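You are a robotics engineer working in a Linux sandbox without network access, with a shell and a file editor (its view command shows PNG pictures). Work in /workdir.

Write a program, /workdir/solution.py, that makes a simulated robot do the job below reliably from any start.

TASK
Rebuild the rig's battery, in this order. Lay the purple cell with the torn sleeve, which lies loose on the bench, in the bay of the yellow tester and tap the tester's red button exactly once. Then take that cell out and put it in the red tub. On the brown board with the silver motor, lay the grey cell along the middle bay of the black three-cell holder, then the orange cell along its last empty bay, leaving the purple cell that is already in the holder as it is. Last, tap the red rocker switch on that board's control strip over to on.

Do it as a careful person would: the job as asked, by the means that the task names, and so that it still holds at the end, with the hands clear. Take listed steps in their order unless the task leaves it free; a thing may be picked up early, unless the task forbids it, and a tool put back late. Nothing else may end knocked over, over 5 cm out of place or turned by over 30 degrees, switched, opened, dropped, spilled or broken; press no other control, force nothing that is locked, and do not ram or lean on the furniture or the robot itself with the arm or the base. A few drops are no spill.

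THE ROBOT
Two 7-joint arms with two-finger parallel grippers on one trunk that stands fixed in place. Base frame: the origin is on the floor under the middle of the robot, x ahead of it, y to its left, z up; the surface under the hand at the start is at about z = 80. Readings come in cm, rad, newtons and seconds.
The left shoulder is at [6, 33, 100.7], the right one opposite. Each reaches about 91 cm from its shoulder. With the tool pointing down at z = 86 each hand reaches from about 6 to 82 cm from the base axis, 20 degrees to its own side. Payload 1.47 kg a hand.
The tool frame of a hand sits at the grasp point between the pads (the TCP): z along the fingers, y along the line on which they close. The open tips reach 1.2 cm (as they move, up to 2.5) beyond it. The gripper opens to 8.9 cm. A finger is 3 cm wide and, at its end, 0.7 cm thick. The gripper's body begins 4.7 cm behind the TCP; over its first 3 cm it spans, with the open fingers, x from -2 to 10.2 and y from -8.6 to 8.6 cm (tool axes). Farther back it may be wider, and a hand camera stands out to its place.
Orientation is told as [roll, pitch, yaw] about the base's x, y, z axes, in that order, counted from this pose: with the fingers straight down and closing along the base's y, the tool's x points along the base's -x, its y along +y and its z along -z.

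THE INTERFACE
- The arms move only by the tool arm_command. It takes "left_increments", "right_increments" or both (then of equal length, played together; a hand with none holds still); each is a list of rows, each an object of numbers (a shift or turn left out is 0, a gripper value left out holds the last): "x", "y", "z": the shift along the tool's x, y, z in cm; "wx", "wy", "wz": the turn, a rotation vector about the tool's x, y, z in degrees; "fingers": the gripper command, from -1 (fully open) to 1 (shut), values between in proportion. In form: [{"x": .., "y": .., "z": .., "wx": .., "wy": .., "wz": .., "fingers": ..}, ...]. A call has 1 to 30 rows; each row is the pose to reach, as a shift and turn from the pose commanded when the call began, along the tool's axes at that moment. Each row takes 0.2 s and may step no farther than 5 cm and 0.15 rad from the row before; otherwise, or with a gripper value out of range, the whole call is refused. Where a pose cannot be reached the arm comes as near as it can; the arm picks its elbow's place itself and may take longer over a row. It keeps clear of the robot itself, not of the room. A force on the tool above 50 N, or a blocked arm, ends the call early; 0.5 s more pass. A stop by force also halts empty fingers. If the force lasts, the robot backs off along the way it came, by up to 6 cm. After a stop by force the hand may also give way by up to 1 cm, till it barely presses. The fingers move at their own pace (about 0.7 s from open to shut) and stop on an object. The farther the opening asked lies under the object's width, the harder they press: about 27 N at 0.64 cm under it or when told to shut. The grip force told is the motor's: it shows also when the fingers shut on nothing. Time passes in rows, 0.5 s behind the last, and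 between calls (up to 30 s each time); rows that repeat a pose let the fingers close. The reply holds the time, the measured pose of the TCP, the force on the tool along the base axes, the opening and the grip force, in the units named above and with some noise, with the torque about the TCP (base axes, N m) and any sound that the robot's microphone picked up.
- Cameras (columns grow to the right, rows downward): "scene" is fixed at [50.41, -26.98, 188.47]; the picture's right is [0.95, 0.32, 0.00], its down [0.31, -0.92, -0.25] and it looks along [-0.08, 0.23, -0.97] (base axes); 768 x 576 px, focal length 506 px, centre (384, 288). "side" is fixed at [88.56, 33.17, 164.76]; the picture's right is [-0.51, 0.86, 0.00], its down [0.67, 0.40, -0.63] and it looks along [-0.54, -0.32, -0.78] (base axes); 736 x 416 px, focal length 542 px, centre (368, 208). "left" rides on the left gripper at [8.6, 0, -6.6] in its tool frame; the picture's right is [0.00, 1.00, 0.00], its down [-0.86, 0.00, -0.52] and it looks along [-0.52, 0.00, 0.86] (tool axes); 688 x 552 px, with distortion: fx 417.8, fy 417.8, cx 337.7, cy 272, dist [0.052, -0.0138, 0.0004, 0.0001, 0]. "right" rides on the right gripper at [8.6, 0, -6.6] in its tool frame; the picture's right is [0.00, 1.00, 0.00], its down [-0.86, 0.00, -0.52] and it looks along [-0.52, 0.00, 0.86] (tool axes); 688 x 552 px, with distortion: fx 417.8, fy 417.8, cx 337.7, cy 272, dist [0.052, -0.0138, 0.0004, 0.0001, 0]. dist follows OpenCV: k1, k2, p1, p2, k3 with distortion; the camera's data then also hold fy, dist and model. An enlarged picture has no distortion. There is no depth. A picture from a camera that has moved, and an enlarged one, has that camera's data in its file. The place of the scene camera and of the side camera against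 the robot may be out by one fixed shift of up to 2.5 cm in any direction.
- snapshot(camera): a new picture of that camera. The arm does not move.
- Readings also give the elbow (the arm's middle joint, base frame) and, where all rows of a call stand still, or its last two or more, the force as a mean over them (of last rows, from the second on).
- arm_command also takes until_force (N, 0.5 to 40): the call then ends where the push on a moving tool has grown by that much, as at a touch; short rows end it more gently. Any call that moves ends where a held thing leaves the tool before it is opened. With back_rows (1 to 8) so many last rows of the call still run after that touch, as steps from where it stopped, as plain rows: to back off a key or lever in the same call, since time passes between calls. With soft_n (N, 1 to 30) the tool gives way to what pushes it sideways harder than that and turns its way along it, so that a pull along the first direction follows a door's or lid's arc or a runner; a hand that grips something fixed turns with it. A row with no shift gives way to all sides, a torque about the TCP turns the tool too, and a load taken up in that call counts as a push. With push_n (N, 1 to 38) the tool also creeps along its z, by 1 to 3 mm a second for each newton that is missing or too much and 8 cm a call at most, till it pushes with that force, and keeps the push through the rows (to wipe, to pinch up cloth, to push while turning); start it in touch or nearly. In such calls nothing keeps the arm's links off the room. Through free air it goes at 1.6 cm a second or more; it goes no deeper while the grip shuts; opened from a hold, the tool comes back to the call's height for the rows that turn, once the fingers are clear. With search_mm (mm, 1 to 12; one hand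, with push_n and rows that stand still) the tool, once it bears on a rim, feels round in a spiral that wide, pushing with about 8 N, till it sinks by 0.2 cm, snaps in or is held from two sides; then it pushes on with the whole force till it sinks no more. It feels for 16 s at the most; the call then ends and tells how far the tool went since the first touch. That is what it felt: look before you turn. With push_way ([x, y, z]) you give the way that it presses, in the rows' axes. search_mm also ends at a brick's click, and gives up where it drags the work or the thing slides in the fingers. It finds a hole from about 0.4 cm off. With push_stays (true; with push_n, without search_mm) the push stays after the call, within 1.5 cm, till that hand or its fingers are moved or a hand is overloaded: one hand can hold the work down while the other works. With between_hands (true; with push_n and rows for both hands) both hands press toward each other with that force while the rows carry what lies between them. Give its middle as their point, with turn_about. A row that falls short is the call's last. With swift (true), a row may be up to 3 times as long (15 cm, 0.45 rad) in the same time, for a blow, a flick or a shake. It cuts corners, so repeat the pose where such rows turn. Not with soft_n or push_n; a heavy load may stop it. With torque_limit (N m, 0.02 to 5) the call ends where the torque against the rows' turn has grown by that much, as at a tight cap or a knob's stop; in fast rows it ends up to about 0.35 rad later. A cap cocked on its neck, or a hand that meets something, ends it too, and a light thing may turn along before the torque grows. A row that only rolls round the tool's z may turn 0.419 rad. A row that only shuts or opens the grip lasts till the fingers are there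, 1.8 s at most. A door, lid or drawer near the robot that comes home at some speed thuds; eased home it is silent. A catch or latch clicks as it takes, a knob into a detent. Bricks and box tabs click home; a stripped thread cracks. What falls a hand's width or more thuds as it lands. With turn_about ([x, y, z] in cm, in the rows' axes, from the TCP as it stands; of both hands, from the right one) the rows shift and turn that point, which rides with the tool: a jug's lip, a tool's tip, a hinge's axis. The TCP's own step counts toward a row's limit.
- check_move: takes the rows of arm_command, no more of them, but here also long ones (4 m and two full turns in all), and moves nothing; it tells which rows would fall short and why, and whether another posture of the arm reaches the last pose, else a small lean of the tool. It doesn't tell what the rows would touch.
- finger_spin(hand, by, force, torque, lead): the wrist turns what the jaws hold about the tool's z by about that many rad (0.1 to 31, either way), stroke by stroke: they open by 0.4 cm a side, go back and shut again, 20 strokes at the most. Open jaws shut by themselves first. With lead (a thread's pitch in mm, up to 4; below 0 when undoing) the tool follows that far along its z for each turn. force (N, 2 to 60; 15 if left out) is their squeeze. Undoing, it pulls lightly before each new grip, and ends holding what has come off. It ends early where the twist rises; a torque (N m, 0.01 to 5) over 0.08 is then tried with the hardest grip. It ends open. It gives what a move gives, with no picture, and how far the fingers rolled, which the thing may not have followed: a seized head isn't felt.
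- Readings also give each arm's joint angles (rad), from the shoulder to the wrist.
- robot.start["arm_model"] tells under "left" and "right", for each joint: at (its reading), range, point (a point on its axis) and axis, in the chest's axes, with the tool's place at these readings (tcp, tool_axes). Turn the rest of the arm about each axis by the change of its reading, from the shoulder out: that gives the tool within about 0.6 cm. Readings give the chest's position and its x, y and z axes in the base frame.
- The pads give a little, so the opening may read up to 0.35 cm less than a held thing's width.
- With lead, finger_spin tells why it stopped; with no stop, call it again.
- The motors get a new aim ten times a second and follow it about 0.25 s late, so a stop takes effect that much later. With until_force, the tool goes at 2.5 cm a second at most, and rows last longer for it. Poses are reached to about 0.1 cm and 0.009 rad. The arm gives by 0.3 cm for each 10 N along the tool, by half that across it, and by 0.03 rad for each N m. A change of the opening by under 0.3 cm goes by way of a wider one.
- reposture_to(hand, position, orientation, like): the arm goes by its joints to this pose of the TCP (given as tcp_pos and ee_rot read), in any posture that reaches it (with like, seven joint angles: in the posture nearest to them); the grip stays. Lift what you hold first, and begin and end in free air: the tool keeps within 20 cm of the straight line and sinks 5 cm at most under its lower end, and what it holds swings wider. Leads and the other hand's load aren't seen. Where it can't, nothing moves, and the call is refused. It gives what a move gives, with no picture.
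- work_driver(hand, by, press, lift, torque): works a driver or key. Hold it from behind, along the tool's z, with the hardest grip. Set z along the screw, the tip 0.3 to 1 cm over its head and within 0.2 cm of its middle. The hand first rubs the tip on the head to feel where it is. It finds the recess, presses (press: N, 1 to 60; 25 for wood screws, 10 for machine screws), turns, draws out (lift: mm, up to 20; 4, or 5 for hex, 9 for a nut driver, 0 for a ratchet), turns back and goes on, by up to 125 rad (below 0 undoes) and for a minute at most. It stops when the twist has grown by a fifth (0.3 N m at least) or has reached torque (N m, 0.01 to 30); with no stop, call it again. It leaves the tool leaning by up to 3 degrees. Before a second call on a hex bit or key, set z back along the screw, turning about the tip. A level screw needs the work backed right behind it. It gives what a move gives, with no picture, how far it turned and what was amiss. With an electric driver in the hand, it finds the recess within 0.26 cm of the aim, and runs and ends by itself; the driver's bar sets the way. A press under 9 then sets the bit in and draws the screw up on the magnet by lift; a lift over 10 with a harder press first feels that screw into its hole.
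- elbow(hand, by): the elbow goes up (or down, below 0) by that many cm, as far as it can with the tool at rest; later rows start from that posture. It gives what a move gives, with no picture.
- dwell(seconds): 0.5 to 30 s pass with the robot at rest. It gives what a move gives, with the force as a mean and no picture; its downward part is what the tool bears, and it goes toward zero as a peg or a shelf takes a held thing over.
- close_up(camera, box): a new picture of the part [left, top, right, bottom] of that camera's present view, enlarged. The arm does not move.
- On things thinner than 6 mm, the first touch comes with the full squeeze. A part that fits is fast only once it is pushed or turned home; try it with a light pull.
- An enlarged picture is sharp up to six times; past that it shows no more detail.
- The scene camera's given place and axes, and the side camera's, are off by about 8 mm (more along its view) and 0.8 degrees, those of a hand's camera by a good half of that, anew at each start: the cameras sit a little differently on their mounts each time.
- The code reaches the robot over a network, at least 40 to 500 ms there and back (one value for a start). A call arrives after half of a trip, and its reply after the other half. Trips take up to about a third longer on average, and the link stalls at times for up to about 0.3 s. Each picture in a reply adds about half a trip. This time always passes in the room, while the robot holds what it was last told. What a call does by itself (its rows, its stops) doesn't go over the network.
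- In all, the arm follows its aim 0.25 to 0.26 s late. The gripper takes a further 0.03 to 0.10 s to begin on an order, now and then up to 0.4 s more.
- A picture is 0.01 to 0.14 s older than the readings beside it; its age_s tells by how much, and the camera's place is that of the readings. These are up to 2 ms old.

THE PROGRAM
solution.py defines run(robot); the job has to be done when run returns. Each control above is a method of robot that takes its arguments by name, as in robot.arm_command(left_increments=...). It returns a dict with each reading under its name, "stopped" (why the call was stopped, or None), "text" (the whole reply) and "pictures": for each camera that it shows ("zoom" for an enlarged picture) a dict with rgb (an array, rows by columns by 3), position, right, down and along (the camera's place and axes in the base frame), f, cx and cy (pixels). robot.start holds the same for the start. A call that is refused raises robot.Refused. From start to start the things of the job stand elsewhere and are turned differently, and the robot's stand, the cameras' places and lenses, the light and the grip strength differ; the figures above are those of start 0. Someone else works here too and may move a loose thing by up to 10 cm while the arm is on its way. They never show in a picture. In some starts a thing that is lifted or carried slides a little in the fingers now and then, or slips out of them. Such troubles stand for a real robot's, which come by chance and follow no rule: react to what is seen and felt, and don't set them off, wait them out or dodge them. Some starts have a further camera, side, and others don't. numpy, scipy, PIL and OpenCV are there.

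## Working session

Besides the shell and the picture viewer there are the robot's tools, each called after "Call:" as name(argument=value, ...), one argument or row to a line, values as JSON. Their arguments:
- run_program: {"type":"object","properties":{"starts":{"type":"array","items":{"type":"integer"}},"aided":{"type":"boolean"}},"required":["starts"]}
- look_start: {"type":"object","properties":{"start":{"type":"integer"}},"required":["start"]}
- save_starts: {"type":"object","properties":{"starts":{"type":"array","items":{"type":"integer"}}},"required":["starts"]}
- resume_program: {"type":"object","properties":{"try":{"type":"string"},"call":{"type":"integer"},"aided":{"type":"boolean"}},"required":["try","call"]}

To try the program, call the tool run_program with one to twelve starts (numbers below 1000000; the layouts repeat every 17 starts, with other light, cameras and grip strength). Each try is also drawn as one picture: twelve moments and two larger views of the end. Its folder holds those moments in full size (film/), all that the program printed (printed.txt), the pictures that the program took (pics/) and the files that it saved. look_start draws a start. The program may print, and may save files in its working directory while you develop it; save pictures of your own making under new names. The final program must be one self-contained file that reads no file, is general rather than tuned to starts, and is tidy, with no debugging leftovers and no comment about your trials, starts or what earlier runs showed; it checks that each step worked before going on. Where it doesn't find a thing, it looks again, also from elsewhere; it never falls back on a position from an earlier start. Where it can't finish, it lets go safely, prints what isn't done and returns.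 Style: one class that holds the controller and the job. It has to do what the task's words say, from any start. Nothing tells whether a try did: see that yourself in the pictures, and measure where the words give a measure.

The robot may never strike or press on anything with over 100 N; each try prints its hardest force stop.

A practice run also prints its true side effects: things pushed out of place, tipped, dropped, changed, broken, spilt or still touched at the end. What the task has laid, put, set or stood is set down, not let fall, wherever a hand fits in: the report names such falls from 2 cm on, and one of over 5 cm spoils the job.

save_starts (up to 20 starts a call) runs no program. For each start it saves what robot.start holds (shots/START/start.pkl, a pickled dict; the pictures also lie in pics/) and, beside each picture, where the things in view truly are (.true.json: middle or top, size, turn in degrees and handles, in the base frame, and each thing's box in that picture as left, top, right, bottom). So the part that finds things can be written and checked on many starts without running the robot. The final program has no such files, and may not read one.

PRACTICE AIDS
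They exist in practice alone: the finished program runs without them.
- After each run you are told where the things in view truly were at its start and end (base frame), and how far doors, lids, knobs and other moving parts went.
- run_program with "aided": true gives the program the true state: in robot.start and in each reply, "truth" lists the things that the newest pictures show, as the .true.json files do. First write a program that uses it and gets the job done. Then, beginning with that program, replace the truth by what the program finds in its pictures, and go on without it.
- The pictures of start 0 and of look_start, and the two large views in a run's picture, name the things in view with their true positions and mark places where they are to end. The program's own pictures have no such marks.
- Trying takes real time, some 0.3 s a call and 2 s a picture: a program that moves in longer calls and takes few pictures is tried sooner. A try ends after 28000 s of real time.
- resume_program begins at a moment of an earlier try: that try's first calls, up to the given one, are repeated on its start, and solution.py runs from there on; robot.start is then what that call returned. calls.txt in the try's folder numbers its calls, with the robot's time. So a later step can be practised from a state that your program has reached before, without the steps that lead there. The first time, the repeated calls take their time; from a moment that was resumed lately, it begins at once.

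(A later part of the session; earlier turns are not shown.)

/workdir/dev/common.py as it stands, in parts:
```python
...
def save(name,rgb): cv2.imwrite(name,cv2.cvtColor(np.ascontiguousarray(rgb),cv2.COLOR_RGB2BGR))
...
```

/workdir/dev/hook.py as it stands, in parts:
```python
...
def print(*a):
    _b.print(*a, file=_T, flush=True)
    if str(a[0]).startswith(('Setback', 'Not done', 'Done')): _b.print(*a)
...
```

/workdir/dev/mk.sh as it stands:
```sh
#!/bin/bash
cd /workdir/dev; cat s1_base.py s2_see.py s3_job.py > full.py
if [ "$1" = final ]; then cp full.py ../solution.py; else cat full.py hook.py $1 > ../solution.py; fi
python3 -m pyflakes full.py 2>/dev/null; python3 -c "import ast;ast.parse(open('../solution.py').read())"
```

```bash
cd /workdir; sed -n 340,660p dev/s3_job.py
```

```text
        shoulder = self.shoulder[self.hand]
        clearing = min(self.clearings, key=lambda spot: span(spot.centre, shoulder))
        along = np.array([0.0, np.copysign(6.0, shoulder[1] - clearing.centre[1]), 0.0])
        for count in range(6):
            spot = Record(centre=clearing.centre + count * along, yaw=clearing.yaw)
            place = at_height(spot.centre, CARRY_HEIGHT)
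            axes = upright(facing(spot, self.easier_way(spot)))
            if self.reaches(self.hand, place, axes) or count == 5:
                self.travel(place, axes)
                if self.lower():
                    break
        self.known[self.held.name] = spot
        self.let_go()

    def work_axes(self, thing, way, least_lean):
        """Tool axes for work at a bay or a cell, leant about its length as the reach asks for."""
        away = heading(thing.yaw + np.pi / 2)
        away *= np.sign(away @ (thing.centre - self.shoulder[self.hand]))
        pitch = turn(np.cross(UP, heading(thing.yaw)), LAY_TILT)
        for lean in np.arange(least_lean, 0.45, 0.02):
            axes = leaning(upright(facing(thing, way)), away, lean)
            if (self.reaches(self.hand, thing.centre + 4 * UP - 2 * axes[:, 2], pitch @ axes)
                    and self.reaches(self.hand, at_height(thing.centre, CRUISE_HEIGHT), axes)):
                break
        return axes

    def over_bay(self, bay):
        """A pose from which the camera sees the tester's display or the cell in the holder."""
        axes = self.work_axes(bay, self.held.way if self.held else self.easier_way(bay), bay.lean)
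        place = at_height(bay.stand, CARRY_HEIGHT if self.held else CRUISE_HEIGHT)
        aside = 6 * axes[:, 2] * [1, 1, 0] + axes[:, 0] * [1, 1, 0]
        return place - aside, axes

    def lay_in(self, bay):
        """Sets the plus end against its stud, then lowers the minus end past the spring."""
        grip, plus = self.measure_grip(), heading(bay.yaw)
        level = self.work_axes(bay, self.held.way, bay.lean)

        def pose(back, height, tilt):
            axes = turn(np.cross(UP, plus), tilt - grip.pitch) @ level
            end = bay.centre + (HALF_LENGTH - back) * plus + height * UP
            return end - axes @ (grip.centre + HALF_LENGTH * grip.plus), axes

        self.settle(*pose(0.42, 2.4, LAY_TILT))
        if self.move(pose(0.42, 0.7, LAY_TILT), pace=0.3, until_force=7.0):
            raise RuntimeError(f"the {self.held.name} met something over its bay")
        self.move(pose(-0.08, 0.7, LAY_TILT), pose(-0.03, bay.rest - 0.7, 0.0), pace=0.2)
        self.laid.add(self.held.name)
        self.held = None
        place, axes = self.pose(self.hand)
        self.move((place + 0.08 * UP, axes), pace=0.4)
        self.set_fingers(2.5)
        self.shift(2.6 * UP, pace=1.0)

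    def press(self, bay, axes, along, drag=None):
        """Presses on the cell in a bay with the fingertips astride it, and gives its height there.

        With drag, a cell that stays high is pressed harder and drawn that far toward the spring.
        """
        seated = on(bay, [along, 0, 0]) - PRESS_DEPTH * axes[:, 2]
        self.move((seated + 2.4 * UP, axes), opening=PRESS_OPENING)
        height = self.touch(3.4, 9.0) - seated[2]
        if drag is not None and height > 0.25:
            self.shift(-0.9 * UP, pace=0.3)
            self.shift(-0.5 * UP - drag * heading(bay.yaw), pace=0.12)
        self.move((seated + 2.4 * UP, axes))
        return height

    def straighten(self, bay, axes):
        """Draws a minus end that has strayed onto its neighbour back over the spring."""
        astride = on(bay, [-1.9, 0, bay.rest + 0.3]) - TIP * axes[:, 2]
        self.move((astride + 2.4 * UP, axes), opening=3.6)
        self.set_fingers(3.6)
        self.move((astride, axes), pace=0.3, until_force=4.0)
        self.set_fingers(1.6)
        self.shift(-0.9 * UP, pace=0.2)
        self.move(self.pose(self.hand), pace=0.4)
        self.set_fingers(2.5)
        self.shift(2.6 * UP, pace=1.0)
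        self.set_fingers(PRESS_OPENING)

    def seat(self, name, bay):
        """Presses the cell in a bay home."""
        axes = self.work_axes(bay, self.easier_way(bay), bay.lean)
        for _ in range(3):
            if self.press(bay, axes, 0.0) < 0.25:
                return
            if self.press(bay, axes, -1.5) > self.press(bay, axes, 1.5, drag=0.5) + 0.15:
                self.straighten(bay, axes)
                self.press(bay, axes, -1.5, drag=0.0)
        self.laid.remove(name)
        self.expect(name, bay.centre)
        raise RuntimeError(f"the {name} does not go home in its bay")

    def view_bay(self, station, bay_of):
        self.locate(station)
        return bay_of(self.home_in(station, lambda thing: self.over_bay(bay_of(thing)),
                                   None if self.held else PRESS_OPENING))

    def view_laid(self, name, station, bay_of):
        """Finds a bay anew, and makes sure that the cell let go in it lies there."""
        bay = self.view_bay(station, bay_of)
        if not lies_in(SLEEVES[name], self.view, bay):
            self.laid.remove(name)
            self.expect(name, bay.centre)
            raise RuntimeError(f"the {name} is not in its bay")
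        return bay

    def fill(self, name, station, bay_of, lane=None):
        """Brings a loose cell to its seat in a bay of the tester or the holder."""
        bay = bay_of(self.locate(station))
        if name in self.laid:
            self.use(self.nearer_hand(bay.centre))
        else:
            if not self.pick_up(name, bay):
                self.put_aside()
                self.pick_up(name, bay)
            for place in lane(self.aim[self.hand][0]) if lane else ():
                self.travel(at_height(place, CARRY_HEIGHT), self.aim[self.hand][1])
            self.lay_in(self.view_bay(station, bay_of))
        self.seat(name, self.view_laid(name, station, bay_of))
        self.view_laid(name, station, bay_of)

    def lever_out(self, bay):
        """Takes the cell out of the tester, which would come along if it were simply lifted.

        The fingertips hold the tester down by its walls and rock back, raising the plus end.
        """
        way, plus = self.easier_way(bay), heading(bay.yaw)
        axes = upright(facing(bay, way))
        grasp = at_height(on(bay, [-LEVER_SHIFT, 0, 0]), BENCH + TESTER_WALL + TIP)
        self.travel(grasp + 1.6 * UP, axes, opening=2.4)
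        self.settle(grasp + 1.6 * UP, axes)
        if abs(self.touch(2.2, 3.0) - grasp[2]) > 0.3:
            self.shift(2.6 * UP)
            self.seat(TORN, self.view_laid(TORN, "tester", tester_bay))
            raise RuntimeError("the fingers did not come down beside the cell")
        if not self.grip():
            raise RuntimeError(f"the fingers did not get round the {TORN}")
        place, axes = self.pose(self.hand)
        pivot = place + TIP * axes[:, 2] - FINGER_HALF_WIDTH * plus
        rocks = [turn(np.cross(plus, UP), angle) for angle in np.linspace(0, 0.32, 9)]
        path = [(pivot + rock @ (place - pivot) - 1.1 * UP, rock @ axes) for rock in rocks]
        self.move(*path, pace=0.3)
        self.shift(3.0 * UP, pace=0.5)
        if self.opening() < 1.4:
            raise RuntimeError(f"the {TORN} did not come out of the tester")
        self.laid.remove(TORN)
        self.held = Record(name=TORN, way=way)
        self.move((at_height(place, CARRY_HEIGHT), axes))

    def tap(self, top, axes):
        """Presses once with shut fingers and comes straight back. Tells how far down it stopped."""
        start = top + (TIP + 0.9) * UP
        self.travel(start + 2.0 * UP, axes, opening=0.0)
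        self.settle(start, axes)
        depths = [*np.arange(0.2, 1.9, 0.2), 0.6, -0.6]
        self.play([(start - depth * UP, axes) for depth in depths], until_force=6.0, back_rows=2)
        return start[2] + 1.5 - self.pose(self.hand)[0][2]

    # The steps

    def prepare(self):
        for hand in OUTWARD:
            self.stow(hand)
        self.overview += self.survey()

    def calibrate(self, hand):
        """Learns how a hand's camera sits on its mount by viewing the tester from several sides."""
        tester = self.locate("tester")
        self.use(hand)
        views, testers = [], []
        for side, pitch in ((1.4, 0.0), (0.0, 0.45), (0.0, -0.1), (-1.4, 0.0)):
            def viewpoint(tester):
                middle = on(tester, [0, 2, 2])
                yaw = bearing(middle - self.shoulder[hand]) + OUTWARD[hand] * side
                axes = leaning(upright(yaw), heading(yaw), pitch)
                place = middle - axes @ (CAMERA_IN_TOOL + 20 * CAMERA_AXES[:, 2])
                while not self.reaches(hand, place, axes):
                    place -= heading(bearing(middle - self.shoulder[hand]))
                return place, axes

            testers.append(self.home_in("tester", viewpoint, FULL_OPENING))
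            views.append(self.view)
        mount, tester, agreement = camera_mount(views, testers)
        if agreement < 0.7:
            raise RuntimeError("the views of the tester disagree")
        self.mounts[hand], self.known["tester"] = mount, tester

    def test_cell(self):
        """Taps the button, and never again once a tap has been heard or felt, or shows."""
        if self.hand is None:
            self.use(self.nearer_hand(self.locate("tester").centre))
        self.view_bay("tester", tester_bay)
        tester = self.known["tester"]
        if self.tapped or shows_result(self.view, tester):
            return
        axes = upright(facing(tester, self.easier_way(tester)))
        depth = self.tap(on(tester, TESTER_BUTTON), axes)
        self.tapped = "click" in self.reading["text"] or -0.1 < depth < 0.3
        self.view_bay("tester", tester_bay)
        if not (shows_result(self.view, self.known["tester"]) or self.tapped):
            raise RuntimeError("the tap missed the button")

    def over_tub(self, tub):
        yaw = facing(tub, self.easier_way(tub))
        if self.held:
            place = at_height(tub.centre - self.held.way * 1.4 * heading(yaw), CARRY_HEIGHT)
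        else:
            place = at_height(tub.centre, CRUISE_HEIGHT + 3)
        outward = heading(bearing(place - self.shoulder[self.hand]))
        for lean in np.arange(0, 0.4, 0.02):
            axes = leaning(upright(yaw), outward, lean)
            if self.reaches(self.hand, place, axes):
                break
        return place, axes

    def tub_has_cell(self):
        self.use(self.nearer_hand(self.locate("tub").centre))
        tub = self.home_in("tub", self.over_tub)
        plan = plan_view(self.view, 1.5, 0.1, tub, 8.0)
        purple = coloured(plan, "purple")
        return share(plan, purple, tub.centre, tub.yaw, (-5.5, 5.5, -4.5, 4.5)) > 0.03

    def bin_cell(self):
        tub = self.locate("tub")
        if TORN in self.laid:
            self.locate("tester")
            self.use(self.nearer_hand(tub.centre))
            self.lever_out(self.view_laid(TORN, "tester", tester_bay))
        elif self.tub_has_cell():
            return
        else:
            self.pick_up(TORN, tub)
        self.move(self.over_tub(self.home_in("tub", self.over_tub)))
        if not self.lower():
            raise RuntimeError(f"something is in the way of the {TORN}")
        self.let_go()
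        if not self.tub_has_cell():
            self.expect(TORN, tub.centre)
            raise RuntimeError(f"the {TORN} is not in the tub")

    def fill_holder(self, name, index):
        holder = self.locate("holder")

        def lane(start):
            """Places that lead round the control strip, over the bench in front of the board."""
            along, across, _ = (start - holder.centre) @ turn(UP, holder.yaw)
            front = BOARD_FRONT + 4.0
            return on(holder, [[along, front, 0], [0, front, 0]][int(across > front):])

        self.fill(name, "holder", partial(holder_bay, index), lane)

    def switch_on(self):
        """The rocker's side for on is the one toward the back of the board."""
        holder = self.locate("holder")
        self.expect("rocker", on(holder, ROCKER_HINT))
        self.finders["rocker"] = partial(see_rockers, near=self.leads["rocker"], reach=12.0)
        self.use(self.nearer_hand(self.locate("rocker").centre))
        axes = upright(holder.yaw)

        def viewpoint(rocker):
            return at_height(rocker.centre - 2.5 * heading(holder.yaw), CRUISE_HEIGHT), axes

        rocker = self.home_in("rocker", viewpoint, 0.0)
        if not lamp_is_lit(self.view, rocker):
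            self.tap(rocker.centre + 0.9 * heading(holder.yaw - np.pi / 2), axes)
            rocker = self.home_in("rocker", viewpoint)
        if not lamp_is_lit(self.view, rocker):
            raise RuntimeError("the lamp beside the rocker stays dark")

    def recover(self):
        """Puts a held cell down on the bench, lets go and draws the arm back."""
        if self.hand is None:
            return
        if self.held:
            self.put_aside()
        elif 1.4 < self.opening() < 2.3:
            self.set_fingers(2.6)
        place, axes = self.pose(self.hand)
        self.move((at_height(place, max(place[2], CRUISE_HEIGHT)), axes))
        place, axes = self.aim[self.hand]
        self.move((place + (self.lookout(self.hand, 0)[0] - place) * 0.5, axes))
        self.stow(self.hand)
        self.hand = None

    def attempt(self, step, tries):
        for _ in range(tries):
            try:
                step()
                return True
            except (RuntimeError, self.robot.Refused) as trouble:
                print(f"Setback: {trouble}")
                if step != self.recover:
                    self.attempt(self.recover, 3)
        return False

    def run(self):
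        steps = [
            ("look over the bench", self.prepare),
            *((f"gauge the {hand} camera", partial(self.calibrate, hand)) for hand in OUTWARD),
            ("lay the torn cell in the tester", partial(self.fill, TORN, "tester", tester_bay)),
            ("tap the tester's button", self.test_cell),
            ("put the torn cell in the tub", self.bin_cell),
            ("lay the grey cell in the middle bay", partial(self.fill_holder, GREY, 1)),
            ("lay the orange cell in the last bay", partial(self.fill_holder, ORANGE, 2)),
            ("switch the rocker on", self.switch_on),
        ]
        for index, (_, step) in enumerate(steps):
            if not self.attempt(step, 7):
                print("Not done: " + "; ".join(name for name, _ in steps[index:]))
                return
        self.attempt(partial(self.use, None), 2)
        print("Done.")


def run(robot):
    BatteryJob(robot).run()
```

```bash
cd /workdir/runs/032_start569762; ls; ls pics | head -100; sed -n 60,110p calls.txt | cut -c1-300
```

```text
calls.txt
film
film.png
pics
printed.txt
solution.py
000_left.json
000_left.png
000_right.json
000_right.png
000_scene.json
000_scene.png
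000_side.json
000_side.png
004_scene.json
004_scene.png
005_right.json
005_right.png
006_left.json
006_left.png
007_side.json
007_side.png
010_right.json
010_right.png
014_left.json
014_left.png
016_left.json
016_left.png
019_left.json
019_left.png
021_left.json
021_left.png
024_left.json
024_left.png
026_left.json
026_left.png
032_right.json
032_right.png
034_right.json
034_right.png
037_right.json
037_right.png
039_right.json
039_right.png
045_left.json
045_left.png
048_left.json
048_left.png
052_left.json
052_left.png
065_left.json
065_left.png
078_left.json
078_left.png
085_left.json
085_left.png
087_left.json
087_left.png
095_left.json
095_left.png
100_right.json
100_right.png
104_right.json
104_right.png
118_right.json
118_right.png
120_right.json
120_right.png
126_right.json
126_right.png
128_scene.json
128_scene.png
129_right.json
129_right.png
130_left.json
130_left.png
131_side.json
131_side.png
133_right.json
133_right.png
136_left.json
136_left.png
140_left.json
140_left.png
143_left.json
143_left.png
147_left.json
147_left.png
152_right.json
152_right.png
155_right.json
155_right.png
157_right.json
157_right.png
161_right.json
161_right.png
163_right.json
163_right.png
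165_right.json
165_right.png
167_right.json
167_right.png
172_right.json
172_right.png
175_scene.json
175_scene.png
60 139.9 s arm_command
61 140.0 s snapshot
62 141.2 s arm_command
63 144.3 s arm_command
64 145.3 s arm_command
65 146.3 s arm_command
66 147.6 s arm_command
67 147.7 s snapshot
68 149.3 s arm_command
69 149.5 s snapshot
70 151.7 s arm_command
71 152.9 s arm_command
72 153.9 s arm_command
73 157.3 s arm_command
74 158.3 s arm_command
75 159.9 s arm_command
76 160.1 s snapshot
77 166.7 s arm_command
78 168.7 s arm_command
79 170.7 s arm_command
80 170.8 s snapshot
81 177.1 s arm_command
82 179.1 s arm_command
83 179.2 s snapshot
84 181.2 s arm_command
85 182.3 s arm_command
86 183.3 s arm_command
87 184.3 s arm_command
88 186.7 s arm_command
89 188.3 s arm_command
90 189.6 s arm_command
91 191.8 s arm_command
92 195.7 s reposture_to
93 201.1 s arm_command
94 203.2 s arm_command
95 203.3 s snapshot
96 205.4 s arm_command
97 205.5 s snapshot
98 206.6 s arm_command
99 208.8 s arm_command
100 212.5 s reposture_to
101 217.8 s arm_command
102 218.0 s snapshot
103 221.9 s arm_command
104 222.0 s snapshot
105 222.2 s snapshot
106 222.4 s snapshot
107 222.6 s snapshot
108 225.4 s arm_command
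109 225.5 s snapshot
110 227.8 s arm_command
```

```bash
cd /workdir/dev; ./mk.sh; cp /workdir/runs/032_start569762/solution.py /workdir/dev/final_v032.py; cat /workdir/runs/032_start569762/printed.txt; python3 - <<'E'
from PIL import Image
d='/workdir/runs/032_start569762/pics/'
ims=[Image.open(d+n) for n in ('095_left.png','104_right.png','118_right.png','120_right.png')]
w,h=ims[0].size
o=Image.new('RGB',(2*w,2*h))
for i,m in enumerate(ims): o.paste(m,((i%2)*w,(i//2)*h))
o.save('/workdir/dev/o.png')
E
```

```text
Setback: the fingers did not get round the torn cell
Setback: lost sight of the tester
Setback: lost sight of the tester
Setback: the fingers did not come down beside the cell
Done.
```

View /workdir/dev/o.png

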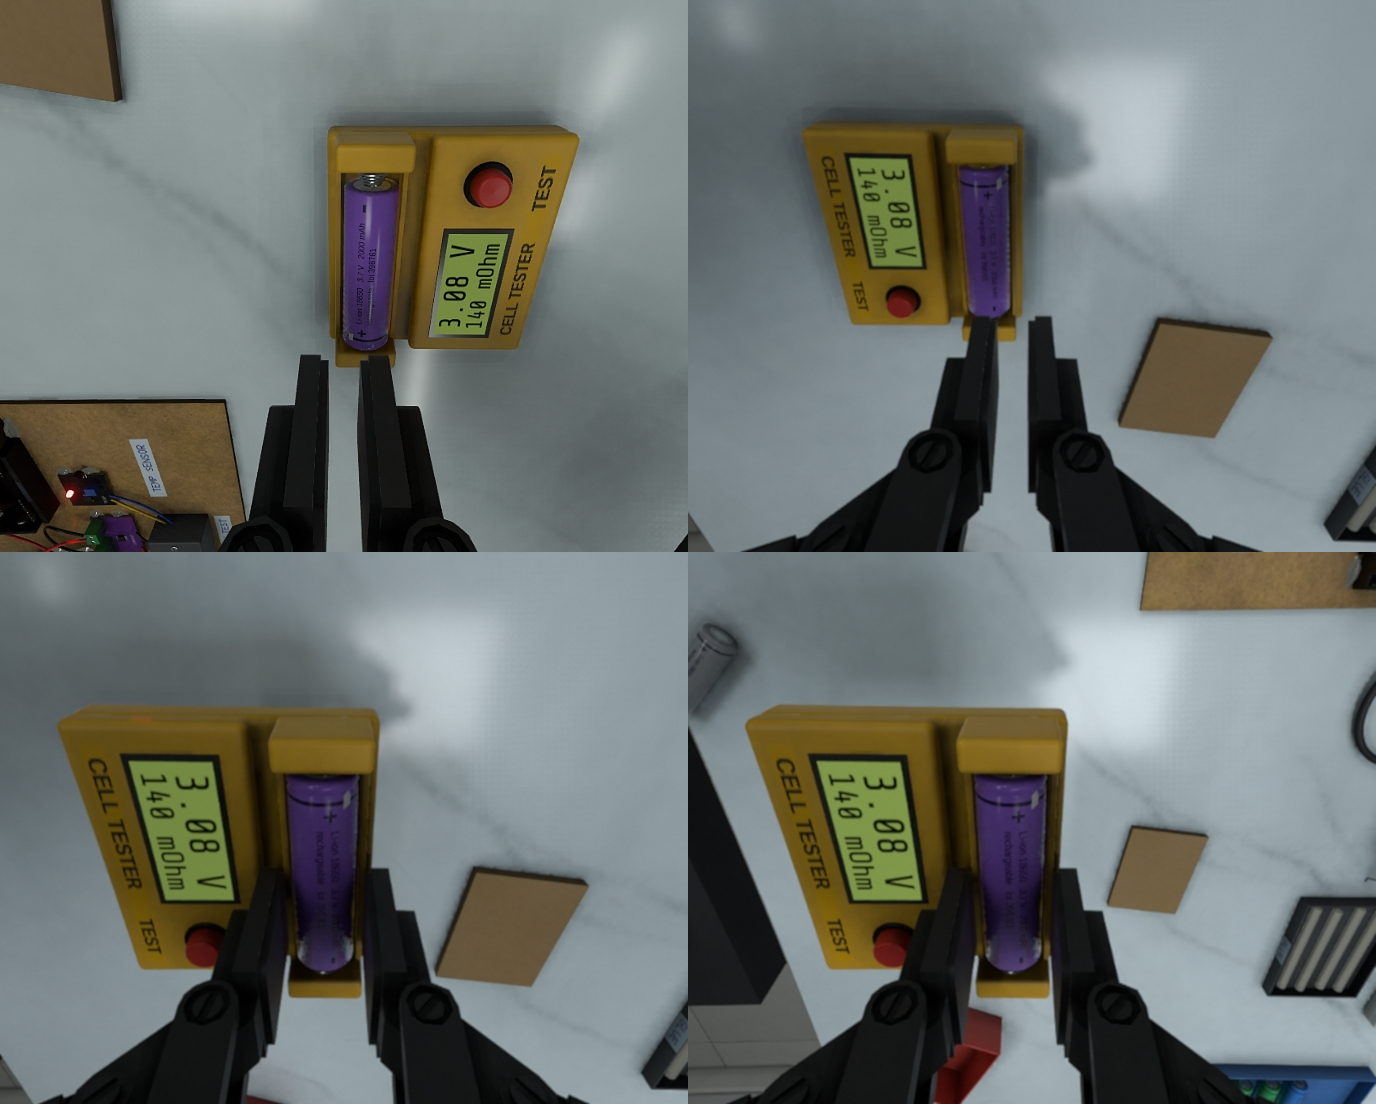

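Call:
run_program(
  starts=[569762],
  aided=true,
)

```text
start 569762: the program ran to its end; ended at 372 s after 184 calls; force stops 0; side effects: none; picture: runs/033_start569762/film.png
truly, at the start (base frame, cm): lithium cell with the torn sleeve middle [37.6, 4.3, 80.9], turned -79.0 degrees; tester bay top [48.0, -11.8, 81.3], turned -90.0 degrees; test button middle [44.1, -14.9, 82.3], slid to -0.0 (shut 0.0, open 0.2); spent cell tub middle [39.6, -43.8, 82.0], turned -117.0 degrees; grey lithium cell middle [28.4, -6.1, 80.9], turned 42.0 degrees; centre holder bay top [69.6, 2.2, 80.4], turned -88.0 degrees; orange lithium cell middle [35.8, 28.5, 80.9], turned 65.0 degrees; front holder bay top [67.6, 2.6, 80.4], turned -88.0 degrees; load switch middle [58.8, 25.0, 82.4], turned to -12.0 degrees (shut -12.0, open 12.0); tester bay spring middle [48.0, -15.2, 82.2], slid to -0.16 (shut -0.2, open 0.1); cell tester middle [45.4, -12.0, 81.5], turned -90.0 degrees; speed dial middle [58.8, 15.5, 82.9], turned to 0.0 degrees (shut 0.0, open 240.0); charge switch middle [58.8, 20.5, 82.4], turned to -12.0 degrees (shut -12.0, open 12.0); fan test button middle [58.8, 9.8, 82.5], slid to -0.0 (shut 0.0, open 0.2); fibreboard mounting pad middle [59.0, -21.5, 80.3], turned -98.0 degrees
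truly, at the end (base frame, cm): lithium cell with the torn sleeve middle [39.8, -43.6, 81.1], turned 63.0 degrees; tester bay top [47.9, -11.7, 81.3], turned -91.0 degrees; test button middle [43.9, -14.7, 82.3], slid to -0.0 (shut 0.0, open 0.2); spent cell tub middle [39.6, -43.8, 82.0], turned -117.0 degrees; grey lithium cell middle [69.6, 2.2, 81.4], turned -88.0 degrees; centre holder bay top [69.6, 2.2, 80.4], turned -88.0 degrees; orange lithium cell middle [67.7, 2.6, 81.4], turned 92.0 degrees; front holder bay top [67.6, 2.6, 80.4], turned -88.0 degrees; load switch middle [58.9, 25.0, 82.4], turned to 12.0 degrees (shut -12.0, open 12.0); cap middle [41.5, -65.0, 92.9], turned -90.0 degrees; bottle of rinse water middle [41.5, -65.0, 86.8], turned -90.0 degrees; fibreboard offcut middle [58.0, 40.0, 80.1], turned -20.0 degrees; flux cleaning toothbrush middle [32.5, -70.0, 80.8], turned -82.0 degrees; fibreboard offcut middle [65.0, 38.8, 80.1], turned 20.0 degrees; charge switch middle [58.8, 20.5, 82.4], turned to -12.0 degrees (shut -12.0, open 12.0); heatproof board middle [66.0, 54.0, 80.2], turned -90.0 degrees
truly, parts that move: test button slides from 0 (shut) to 2 (open) mm: -0 at the start, -0 to -0 on the way, -0 at the end; load switch turns from -12 (shut) to 12 (open) degrees: -12 at the start, -12 to 12 on the way, 12 at the end; tester bay spring slides from -2 (shut) to 1 (open) mm: -1.6 at the start, -1.6 to 0.4 on the way, -1.6 at the end; speed dial turns from 0 (shut) to 240 (open) degrees: 0 at the start, 0 to 0 on the way, 0 at the end; charge switch turns from -12 (shut) to 12 (open) degrees: -12 at the start, -12 to -12 on the way, -12 at the end; fan test button slides from 0 (shut) to 2 (open) mm: -0 at the start, -0 to -0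 on the way, -0 at the end; front holder bay spring slides from -2 (shut) to 1 (open) mm: -1.6 at the start, -1.6 to -0.1 on the way, -0.1 at the end; motor shaft turns from 0 (shut) to 360 (open) degrees: 0 at the start, 0 to 548.6 on the way, 548.6 at the end
Done.
```

```bash
cd /workdir/runs/033_start569762; grep -n "" trace.txt | sed -n 25,75p | cut -c1-250; sed -n 50,80p cells.txt | cut -c1-250
```

```text
25:      lies_in True
26:[149s #22 l] home_in tester 0.90 -> {centre=[ 47.96 -11.7   80.  ] yaw=91.47 score=1.28}
27:      shows_result False
28:        F [-0.5  0.   0.1] [44.15, -14.6, 87.26] ['heard: click']
29:[158s #22 l] tap  -> 0.17
30:[161s #23 l] home_in tester 0.90 -> {centre=[ 47.99 -11.74  80.  ] yaw=91.47 score=1.28}
31:      shows_result True
32:[171s #24 r] look_down_on tub -> {centre=[ 39.61 -43.78  80.  ] yaw=63.01 score=1.61}
33:[180s #25 r] home_in tester 0.90 -> {centre=[ 47.94 -11.8   80.  ] yaw=90.74 score=1.34}
34:      lies_in True
35:[187s #25 r] touch 2.20 3.00 -> 84.49
36:        F [-5.4 -2.9 22.2] [48.07, -13.9, 84.89] 
37:[199s #26 r] home_in tub -> {centre=[ 39.6  -43.79  80.  ] yaw=63.08 score=1.53}
38:[205s #26 r] touch 3.02 3.00 -> 83.49
39:[210s #27 r] home_in tub -> {centre=[ 39.59 -43.75  80.  ] yaw=62.94 score=1.59}
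40:[222s #28 r] look_down_on grey cell -> {centre=[28.63 -6.36 80.92] yaw=48.28 outline=0.34 ring=0.66 score=2.72}
41:[236s #29 l] home_in grey cell 3.20 -> {centre=[28.36 -6.13 80.92] yaw=42.14 outline=0.47 ring=0.87 score=2.92}
42:[247s #29 l] pick_up grey cell -> True
43:[255s #30 l] home_in holder -> {centre=[71.46  2.68 81.4 ] yaw=91.72 outline=0.68 ring=0.84 score=3.12}
44:      see_held_cell {centre=[0.77 0.03 2.26] pitch=0.57 score=0.66}
45:[255s #30 l] measure_grip  -> {centre=[0.77 0.03 2.26] pitch=0.57 score=0.66}
46:        F [-3.3  2.3  7.4] [69.21, 2.92, 84.35] 
47:[271s #31 l] home_in holder 0.90 -> {centre=[71.49  2.68 81.4 ] yaw=91.96 outline=0.58 ring=0.54 score=2.73}
48:      lies_in True
49:[276s #31 l] touch 3.40 9.00 -> 85.02
50:[277s #31 l] press 0.00 -> 0.51
51:[281s #31 l] touch 3.40 9.00 -> 84.52
52:[282s #31 l] press -1.50 -> 0.01
53:[286s #31 l] touch 3.40 9.00 -> 84.49
54:[287s #31 l] press 1.50 -> -0.02
55:[291s #31 l] touch 3.40 9.00 -> 84.49
56:[292s #31 l] press 0.00 -> -0.02
57:[295s #32 l] home_in holder 0.90 -> {centre=[71.51  2.69 81.4 ] yaw=92.16 outline=0.76 ring=0.84 score=3.18}
58:      lies_in True
59:[304s #33 l] look_down_on orange cell -> {centre=[35.72 28.46 80.92] yaw=64.55 outline=0.63 ring=0.85 score=3.06}
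60:[306s #34 l] home_in orange cell 3.20 -> {centre=[35.77 28.47 80.92] yaw=64.50 outline=0.63 ring=0.76 score=2.97}
61:[318s #34 l] pick_up orange cell -> True
62:[324s #35 l] home_in holder -> {centre=[71.54  2.69 81.4 ] yaw=92.16 outline=0.74 ring=0.84 score=3.17}
63:      see_held_cell {centre=[-0.65  0.02  2.35] pitch=-0.23 score=0.64}
64:[324s #35 l] measure_grip  -> {centre=[-0.65  0.02  2.35] pitch=-0.23 score=0.64}
65:        F [0.6 0.6 6.4] [67.52, 1.97, 84.53] 
66:[339s #36 l] home_in holder 0.90 -> {centre=[71.51  2.68 81.4 ] yaw=91.92 outline=0.75 ring=0.84 score=3.18}
67:      lies_in True
68:[344s #36 l] touch 3.40 9.00 -> 84.49
69:[345s #36 l] press 0.00 -> -0.02
70:[348s #37 l] home_in holder 0.90 -> {centre=[71.52  2.67 81.4 ] yaw=92.21 outline=0.77 ring=0.84 score=3.19}
71:      lies_in True
72:[351s #38 l] look_down_on rocker -> {centre=[58.77 24.99 82.55] yaw=0.00 score=1.00}
73:[359s #39 l] home_in rocker 0.00 -> {centre=[58.75 24.97 82.55] yaw=0.00 score=0.93}
74:      lamp_is_lit False
75:        F [ 1.1 -0.4  0.9] [59.49, 24.8, 87.37] ['heard: click']
c74 159.0s l tcp [ 44.2  -14.76  90.02] gap 0.00 F [ 1.  -0.3  0.3]
c75 160.6s l tcp [ 48.85 -10.67  90.  ] gap 0.80 F [ 0.4  0.1 -0.2] | lithiu [47.9, -11.5, 82.2] yaw 91.0 z [81.2, 83.2] tool [0.83 0.99 7.79]
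c77 167.2s l tcp [ 36.55  34.07 104.87] gap 0.80 F [-0.2 -0.1 -0.2]
c78 169.2s l tcp [ 33.91  43.87 108.19] gap 0.80 F [-0.2 -0.1  0. ]
c79 171.2s r tcp [ 41.66 -44.96 100.  ] gap 8.87 F [0.9 0.4 0.5]
c81 177.6s r tcp [ 47.77 -18.38  91.92] gap 0.96 F [0.  0.  0.4]
c82 179.6s r tcp [ 49.07 -12.55  90.08] gap 0.96 F [0.2 0.1 0. ] | lithiu [47.9, -11.5, 82.2] yaw 91.0 z [81.2, 83.2] tool [ 1.08 -1.18  7.87]
c84 181.7s r tcp [ 47.97 -13.38  86.2 ] gap 2.38 F [0.6 0.3 1.2] | lithiu [47.9, -11.5, 82.2] yaw 91.0 z [81.2, 83.2] tool [ 1.89 -0.05  4.  ]
c85 182.7s r tcp [ 47.98 -13.37  86.22] gap 2.38 F [0.1 0.2 0.5] | lithiu [47.9, -11.5, 82.2] yaw 91.0 z [81.2, 83.2] tool [ 1.88 -0.06  4.02]
c86 183.8s r tcp [ 48.07 -13.25  86.21] gap 2.38 F [-0.2  0.   0.8] | lithiu [47.9, -11.5, 82.2] yaw 91.0 z [81.2, 83.2] tool [ 1.74 -0.14  4.02]
c87 184.8s r tcp [ 47.95 -13.19  86.16] gap 2.38 F [-0.3 -0.5 -0.7] | lithiu [47.9, -11.5, 82.2] yaw 91.0 z [81.2, 83.2] tool [ 1.7  -0.06  3.96]
c88 187.1s r tcp [ 47.99 -13.18  84.49] gap 2.38 F [ 0.3  0.3 -0.2] | lithiu [47.9, -11.5, 82.2] yaw 91.0 z [81.2, 83.2] tool [ 1.69 -0.09  2.29]
c89 188.7s r tcp [ 47.98 -13.15  84.59] gap 1.81 F [ 2.6 -1.4  2.2] | lithiu [48.0, -11.5, 82.2] yaw 91.0 z [81.2, 83.2] tool [1.65 0.02 2.39]
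c90 191.9s r tcp [ 48.07 -13.9   84.89] gap 1.81 F [-5.4 -2.9 22.2] | lithiu [48.1, -11.6, 83.1] yaw 91.0 z [81.2, 85.1] tool [1.64 0.04 2.41]
c91 194.1s r tcp [ 47.95 -13.92  86.85] gap 1.81 F [ 0.2 -0.6 -0.2] | lithiu [47.9, -11.6, 85.1] yaw 91.0 z [83.1, 87.1] tool [ 1.65 -0.03  2.39]
c92 195.5s r tcp [ 47.95 -13.18  87.93] gap 1.81 F [-0.3 -0.6 -1.7] | lithiu [47.9, -11.5, 85.5] yaw 91.0 z [84.5, 86.6] tool [ 1.67 -0.04  2.44]
c93 199.2s r tcp [ 39.03 -44.98  87.9 ] gap 1.81 F [-0.2  0.  -0.6] | lithiu [39.8, -43.5, 85.5] yaw 63.0 z [84.5, 86.6] tool [1.66 0.03 2.4 ]
c95 200.5s r tcp [ 39.04 -44.97  87.9 ] gap 1.81 F [-0.8  0.2 -0.6] | lithiu [39.8, -43.5, 85.5] yaw 63.0 z [84.5, 86.6] tool [1.65 0.03 2.4 ]
c96 202.5s r tcp [ 38.99 -44.98  85.42] gap 1.81 F [-0.7  0.3 -0.6] | lithiu [39.7, -43.5, 83.0] yaw 63.0 z [82.0, 84.1] tool [ 1.64 -0.02  2.42]
c97 204.8s r tcp [ 39.03 -45.13  83.49] gap 1.81 F [-0.8 -0.3 -0.2] | lithiu [39.8, -43.6, 81.1] yaw 63.0 z [80.1, 82.2] tool [1.71 0.01 2.39]
c98 206.5s r tcp [ 39.03 -45.13  83.49] gap 3.26 F [ 0.3  0.  -0.4] | lithiu [39.8, -43.6, 81.1] yaw 63.0 z [80.1, 82.1] tool [1.71 0.01 2.39]
c99 207.9s r tcp [ 38.89 -45.1   89.97] gap 3.26 F [ 0.5  0.6 -0.1]
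c100 209.5s r tcp [ 39.48 -43.78  93.11] gap 3.26 F [-0.3  0.1 -0.2]
c102 222.0s r tcp [ 32.72  -2.28 100.09] gap 3.26 F [ 0.6  0.5 -0.1]
c104 229.0s r tcp [ 33.95 -42.22 107.78] gap 3.26 F [-0.3 -0.4 -0.1]
c105 230.3s r tcp [ 33.94 -43.97 108.08] gap 3.26 F [-0.4  0.3 -0.9]
c106 235.5s l tcp [28.11 -6.98 90.16] gap 3.19 F [-0.5 -0.1  0.4]
c108 238.3s l tcp [27.87 -6.65 87.33] gap 3.19 F [ 0.1  0.  -0.1] | grey l [28.4, -6.1, 80.9] yaw 42.0 z [80.0, 81.8] tool [ 0.79 -0.03  6.43]
c109 241.3s l tcp [27.78 -6.64 83.36] gap 3.19 F [-0.5  0.4  0.4] | grey l [28.4, -6.1, 80.9] yaw 42.0 z [80.0, 81.8] tool [0.83 0.02 2.46]
c110 242.3s l tcp [27.78 -6.64 83.38] gap 3.19 F [-0.6  0.8 -0.8] | grey l [28.4, -6.1, 80.9] yaw 42.0 z [80.0, 81.8] tool [0.83 0.02 2.48]
c111 243.4s l tcp [27.81 -6.64 83.19] gap 3.19 F [ 0.   0.3 -0.4] | grey l [28.4, -6.1, 80.9] yaw 42.0 z [80.0, 81.8] tool [ 0.8  -0.01  2.29]
```

```bash
cd /workdir/dev; cat > /workdir/solution.py <<'E'
def run(robot):
    r = robot.start
    print(r["text"])
    for k in ("right",):
        print(robot.snapshot(camera=k)["text"])
E
```

```text
(no output)
```

```bash
cat > /workdir/solution.py <<'E'
import numpy as np
def run(robot):
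    r = robot.start
    print(r["text"])
    robot.snapshot(camera="right")
    r = robot.arm_command(right_increments=[{"fingers": 1.0}] * 4)
    print(r["text"])
    robot.snapshot(camera="right")
E
```

```text
(no output)
```

Call:
resume_program(
  try="runs/032_start569762",
  call=88,
  aided=true,
)

```text
start 569762: the program ran to its end; ended at 189 s after 3 calls; force stops 0; side effects: cell tester is still touched; picture: runs/034_start569762/film.png
truly, at the start (base frame, cm): lithium cell with the torn sleeve middle [37.6, 4.3, 80.9], turned -79.0 degrees; tester bay top [48.0, -11.8, 81.3], turned -90.0 degrees; test button middle [44.1, -14.9, 82.3], slid to -0.0 (shut 0.0, open 0.2); spent cell tub middle [39.6, -43.8, 82.0], turned -117.0 degrees; grey lithium cell middle [28.4, -6.1, 80.9], turned 42.0 degrees; centre holder bay top [69.6, 2.2, 80.4], turned -88.0 degrees; orange lithium cell middle [35.8, 28.5, 80.9], turned 65.0 degrees; front holder bay top [67.6, 2.6, 80.4], turned -88.0 degrees; load switch middle [58.8, 25.0, 82.4], turned to -12.0 degrees (shut -12.0, open 12.0); tester bay spring middle [48.0, -15.2, 82.2], slid to -0.16 (shut -0.2, open 0.1); cell tester middle [45.4, -12.0, 81.5], turned -90.0 degrees; speed dial middle [58.8, 15.5, 82.9], turned to 0.0 degrees (shut 0.0, open 240.0); charge switch middle [58.8, 20.5, 82.4], turned to -12.0 degrees (shut -12.0, open 12.0); fan test button middle [58.8, 9.8, 82.5], slid to -0.0 (shut 0.0, open 0.2); fibreboard mounting pad middle [59.0, -21.5, 80.3], turned -98.0 degrees
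truly, at the end (base frame, cm): lithium cell with the torn sleeve middle [48.0, -11.7, 82.2], turned 90.0 degrees; tester bay top [48.0, -11.7, 81.3], turned -90.0 degrees; test button middle [44.1, -14.9, 82.3], slid to -0.0 (shut 0.0, open 0.2); spent cell tub middle [39.6, -43.8, 82.0], turned -117.0 degrees; grey lithium cell middle [28.4, -6.1, 80.9], turned 42.0 degrees; centre holder bay top [69.6, 2.2, 80.4], turned -88.0 degrees; orange lithium cell middle [35.8, 28.5, 80.9], turned 65.0 degrees; front holder bay top [67.6, 2.6, 80.4], turned -88.0 degrees; load switch middle [58.8, 25.0, 82.4], turned to -12.0 degrees (shut -12.0, open 12.0); tester bay spring middle [48.0, -15.3, 82.2], slid to -0.02 (shut -0.2, open 0.1); cell tester middle [45.5, -12.0, 81.5], turned -90.0 degrees; fibreboard mounting pad middle [59.0, -21.5, 80.3], turned -98.0 degrees; front holder bay spring middle [67.7, -0.8, 81.4], slid to -0.16 (shut -0.2, open 0.1); fan test button middle [58.8, 9.8, 82.5], slid to -0.0 (shut 0.0, open 0.2); purple lithium cell middle [71.5, 2.8, 81.4], turned 92.0 degrees; red motor wire middle [65.7, 9.3, 83.8]
truly, parts that move: test button slides from 0 (shut) to 2 (open) mm: -0 at the start, -0 to -0 on the way, -0 at the end; load switch turns from -12 (shut) to 12 (open) degrees: -12 at the start, -12 to -12 on the way, -12 at the end; tester bay spring slides from -2 (shut) to 1 (open) mm: -1.6 at the start, -1.6 to 0 on the way, -0.2 at the end; speed dial turns from 0 (shut) to 240 (open) degrees: 0 at the start, 0 to 0 on the way, 0 at the end; charge switch turns from -12 (shut) to 12 (open) degrees: -12 at the start, -12 to -12 on the way, -12 at the end; fan test button slides from 0 (shut) to 2 (open) mm: -0 at the start, -0 to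 -0 on the way, -0 at the end; front holder bay spring slides from -2 (shut) to 1 (open) mm: -1.6 at the start, -1.6 to -1.6 on the way, -1.6 at the end; centre holder bay spring slides from -2 (shut) to 1 (open) mm: -1.6 at the start, -1.6 to -1.6 on the way, -1.6 at the end
time_s: 186.7
left_tcp_pos: [34.2, 44.05, 107.97]
left_ee_rot: [-0.002, -0.006, -1.574]
left_ft_force: [-0.5, 0.4, 0.4]
left_ft_torque: [0.02, -0.01, 0.04]
left_finger_gap: 0.8
left_grasp_force: 0.0
left_joint angles: [-2.555, 0.801, 2.527, 2.225, -0.424, 1.614, 1.677]
left_elbow: [-7.66, 45.51, 124.24]
right_tcp_pos: [48.0, -13.36, 84.31]
right_ee_rot: [-0.006, 0.003, -1.571]
right_ft_force: [0.3, 0.7, -0.5]
right_ft_torque: [-0.04, 0.01, 0.01]
right_finger_gap: 2.44
right_grasp_force: 0.2
right_joint angles: [-0.141, 0.192, 0.586, 2.229, -0.147, 0.761, -1.028]
right_elbow: [15.99, -31.6, 128.46]
right joints allow a turn about the tool's z of: [4.189, -2.618]
chest position: [-0.02, -0.01, 100.68]
chest axes: [[1.0, 0.0, 0.0], [0.0, 1.0, 0.0], [0.0, 0.0, 1.0]]
stopped in row 9 (right hand): the force on the tool changed by as much as was asked; the commanded pose now lies on the row's line, as far along as the tool got
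time_s: 188.6
left_tcp_pos: [34.2, 44.05, 107.97]
left_ee_rot: [-0.002, -0.006, -1.574]
left_ft_force: [0.8, 0.9, 0.1]
left_mean force: [0.05, -0.05, -0.26]
left_ft_torque: [-0.02, -0.03, -0.01]
left_finger_gap: 0.8
left_grasp_force: 0.1
left_joint angles: [-2.555, 0.801, 2.527, 2.225, -0.424, 1.614, 1.677]
left_elbow: [-7.66, 45.51, 124.24]
right_tcp_pos: [48.0, -13.34, 84.33]
right_ee_rot: [-0.006, 0.002, -1.571]
right_ft_force: [0.4, -0.4, 0.9]
right_mean force: [-0.32, -0.09, 0.36]
right_ft_torque: [0.12, 0.11, -0.02]
right_finger_gap: 2.44
right_grasp_force: 25.1
right_joint angles: [-0.141, 0.192, 0.586, 2.229, -0.147, 0.761, -1.026]
right_elbow: [15.99, -31.6, 128.46]
right joints allow a turn about the tool's z of: [4.189, -2.618]
chest position: [-0.02, -0.01, 100.68]
chest axes: [[1.0, 0.0, 0.0], [0.0, 1.0, 0.0], [0.0, 0.0, 1.0]]
```

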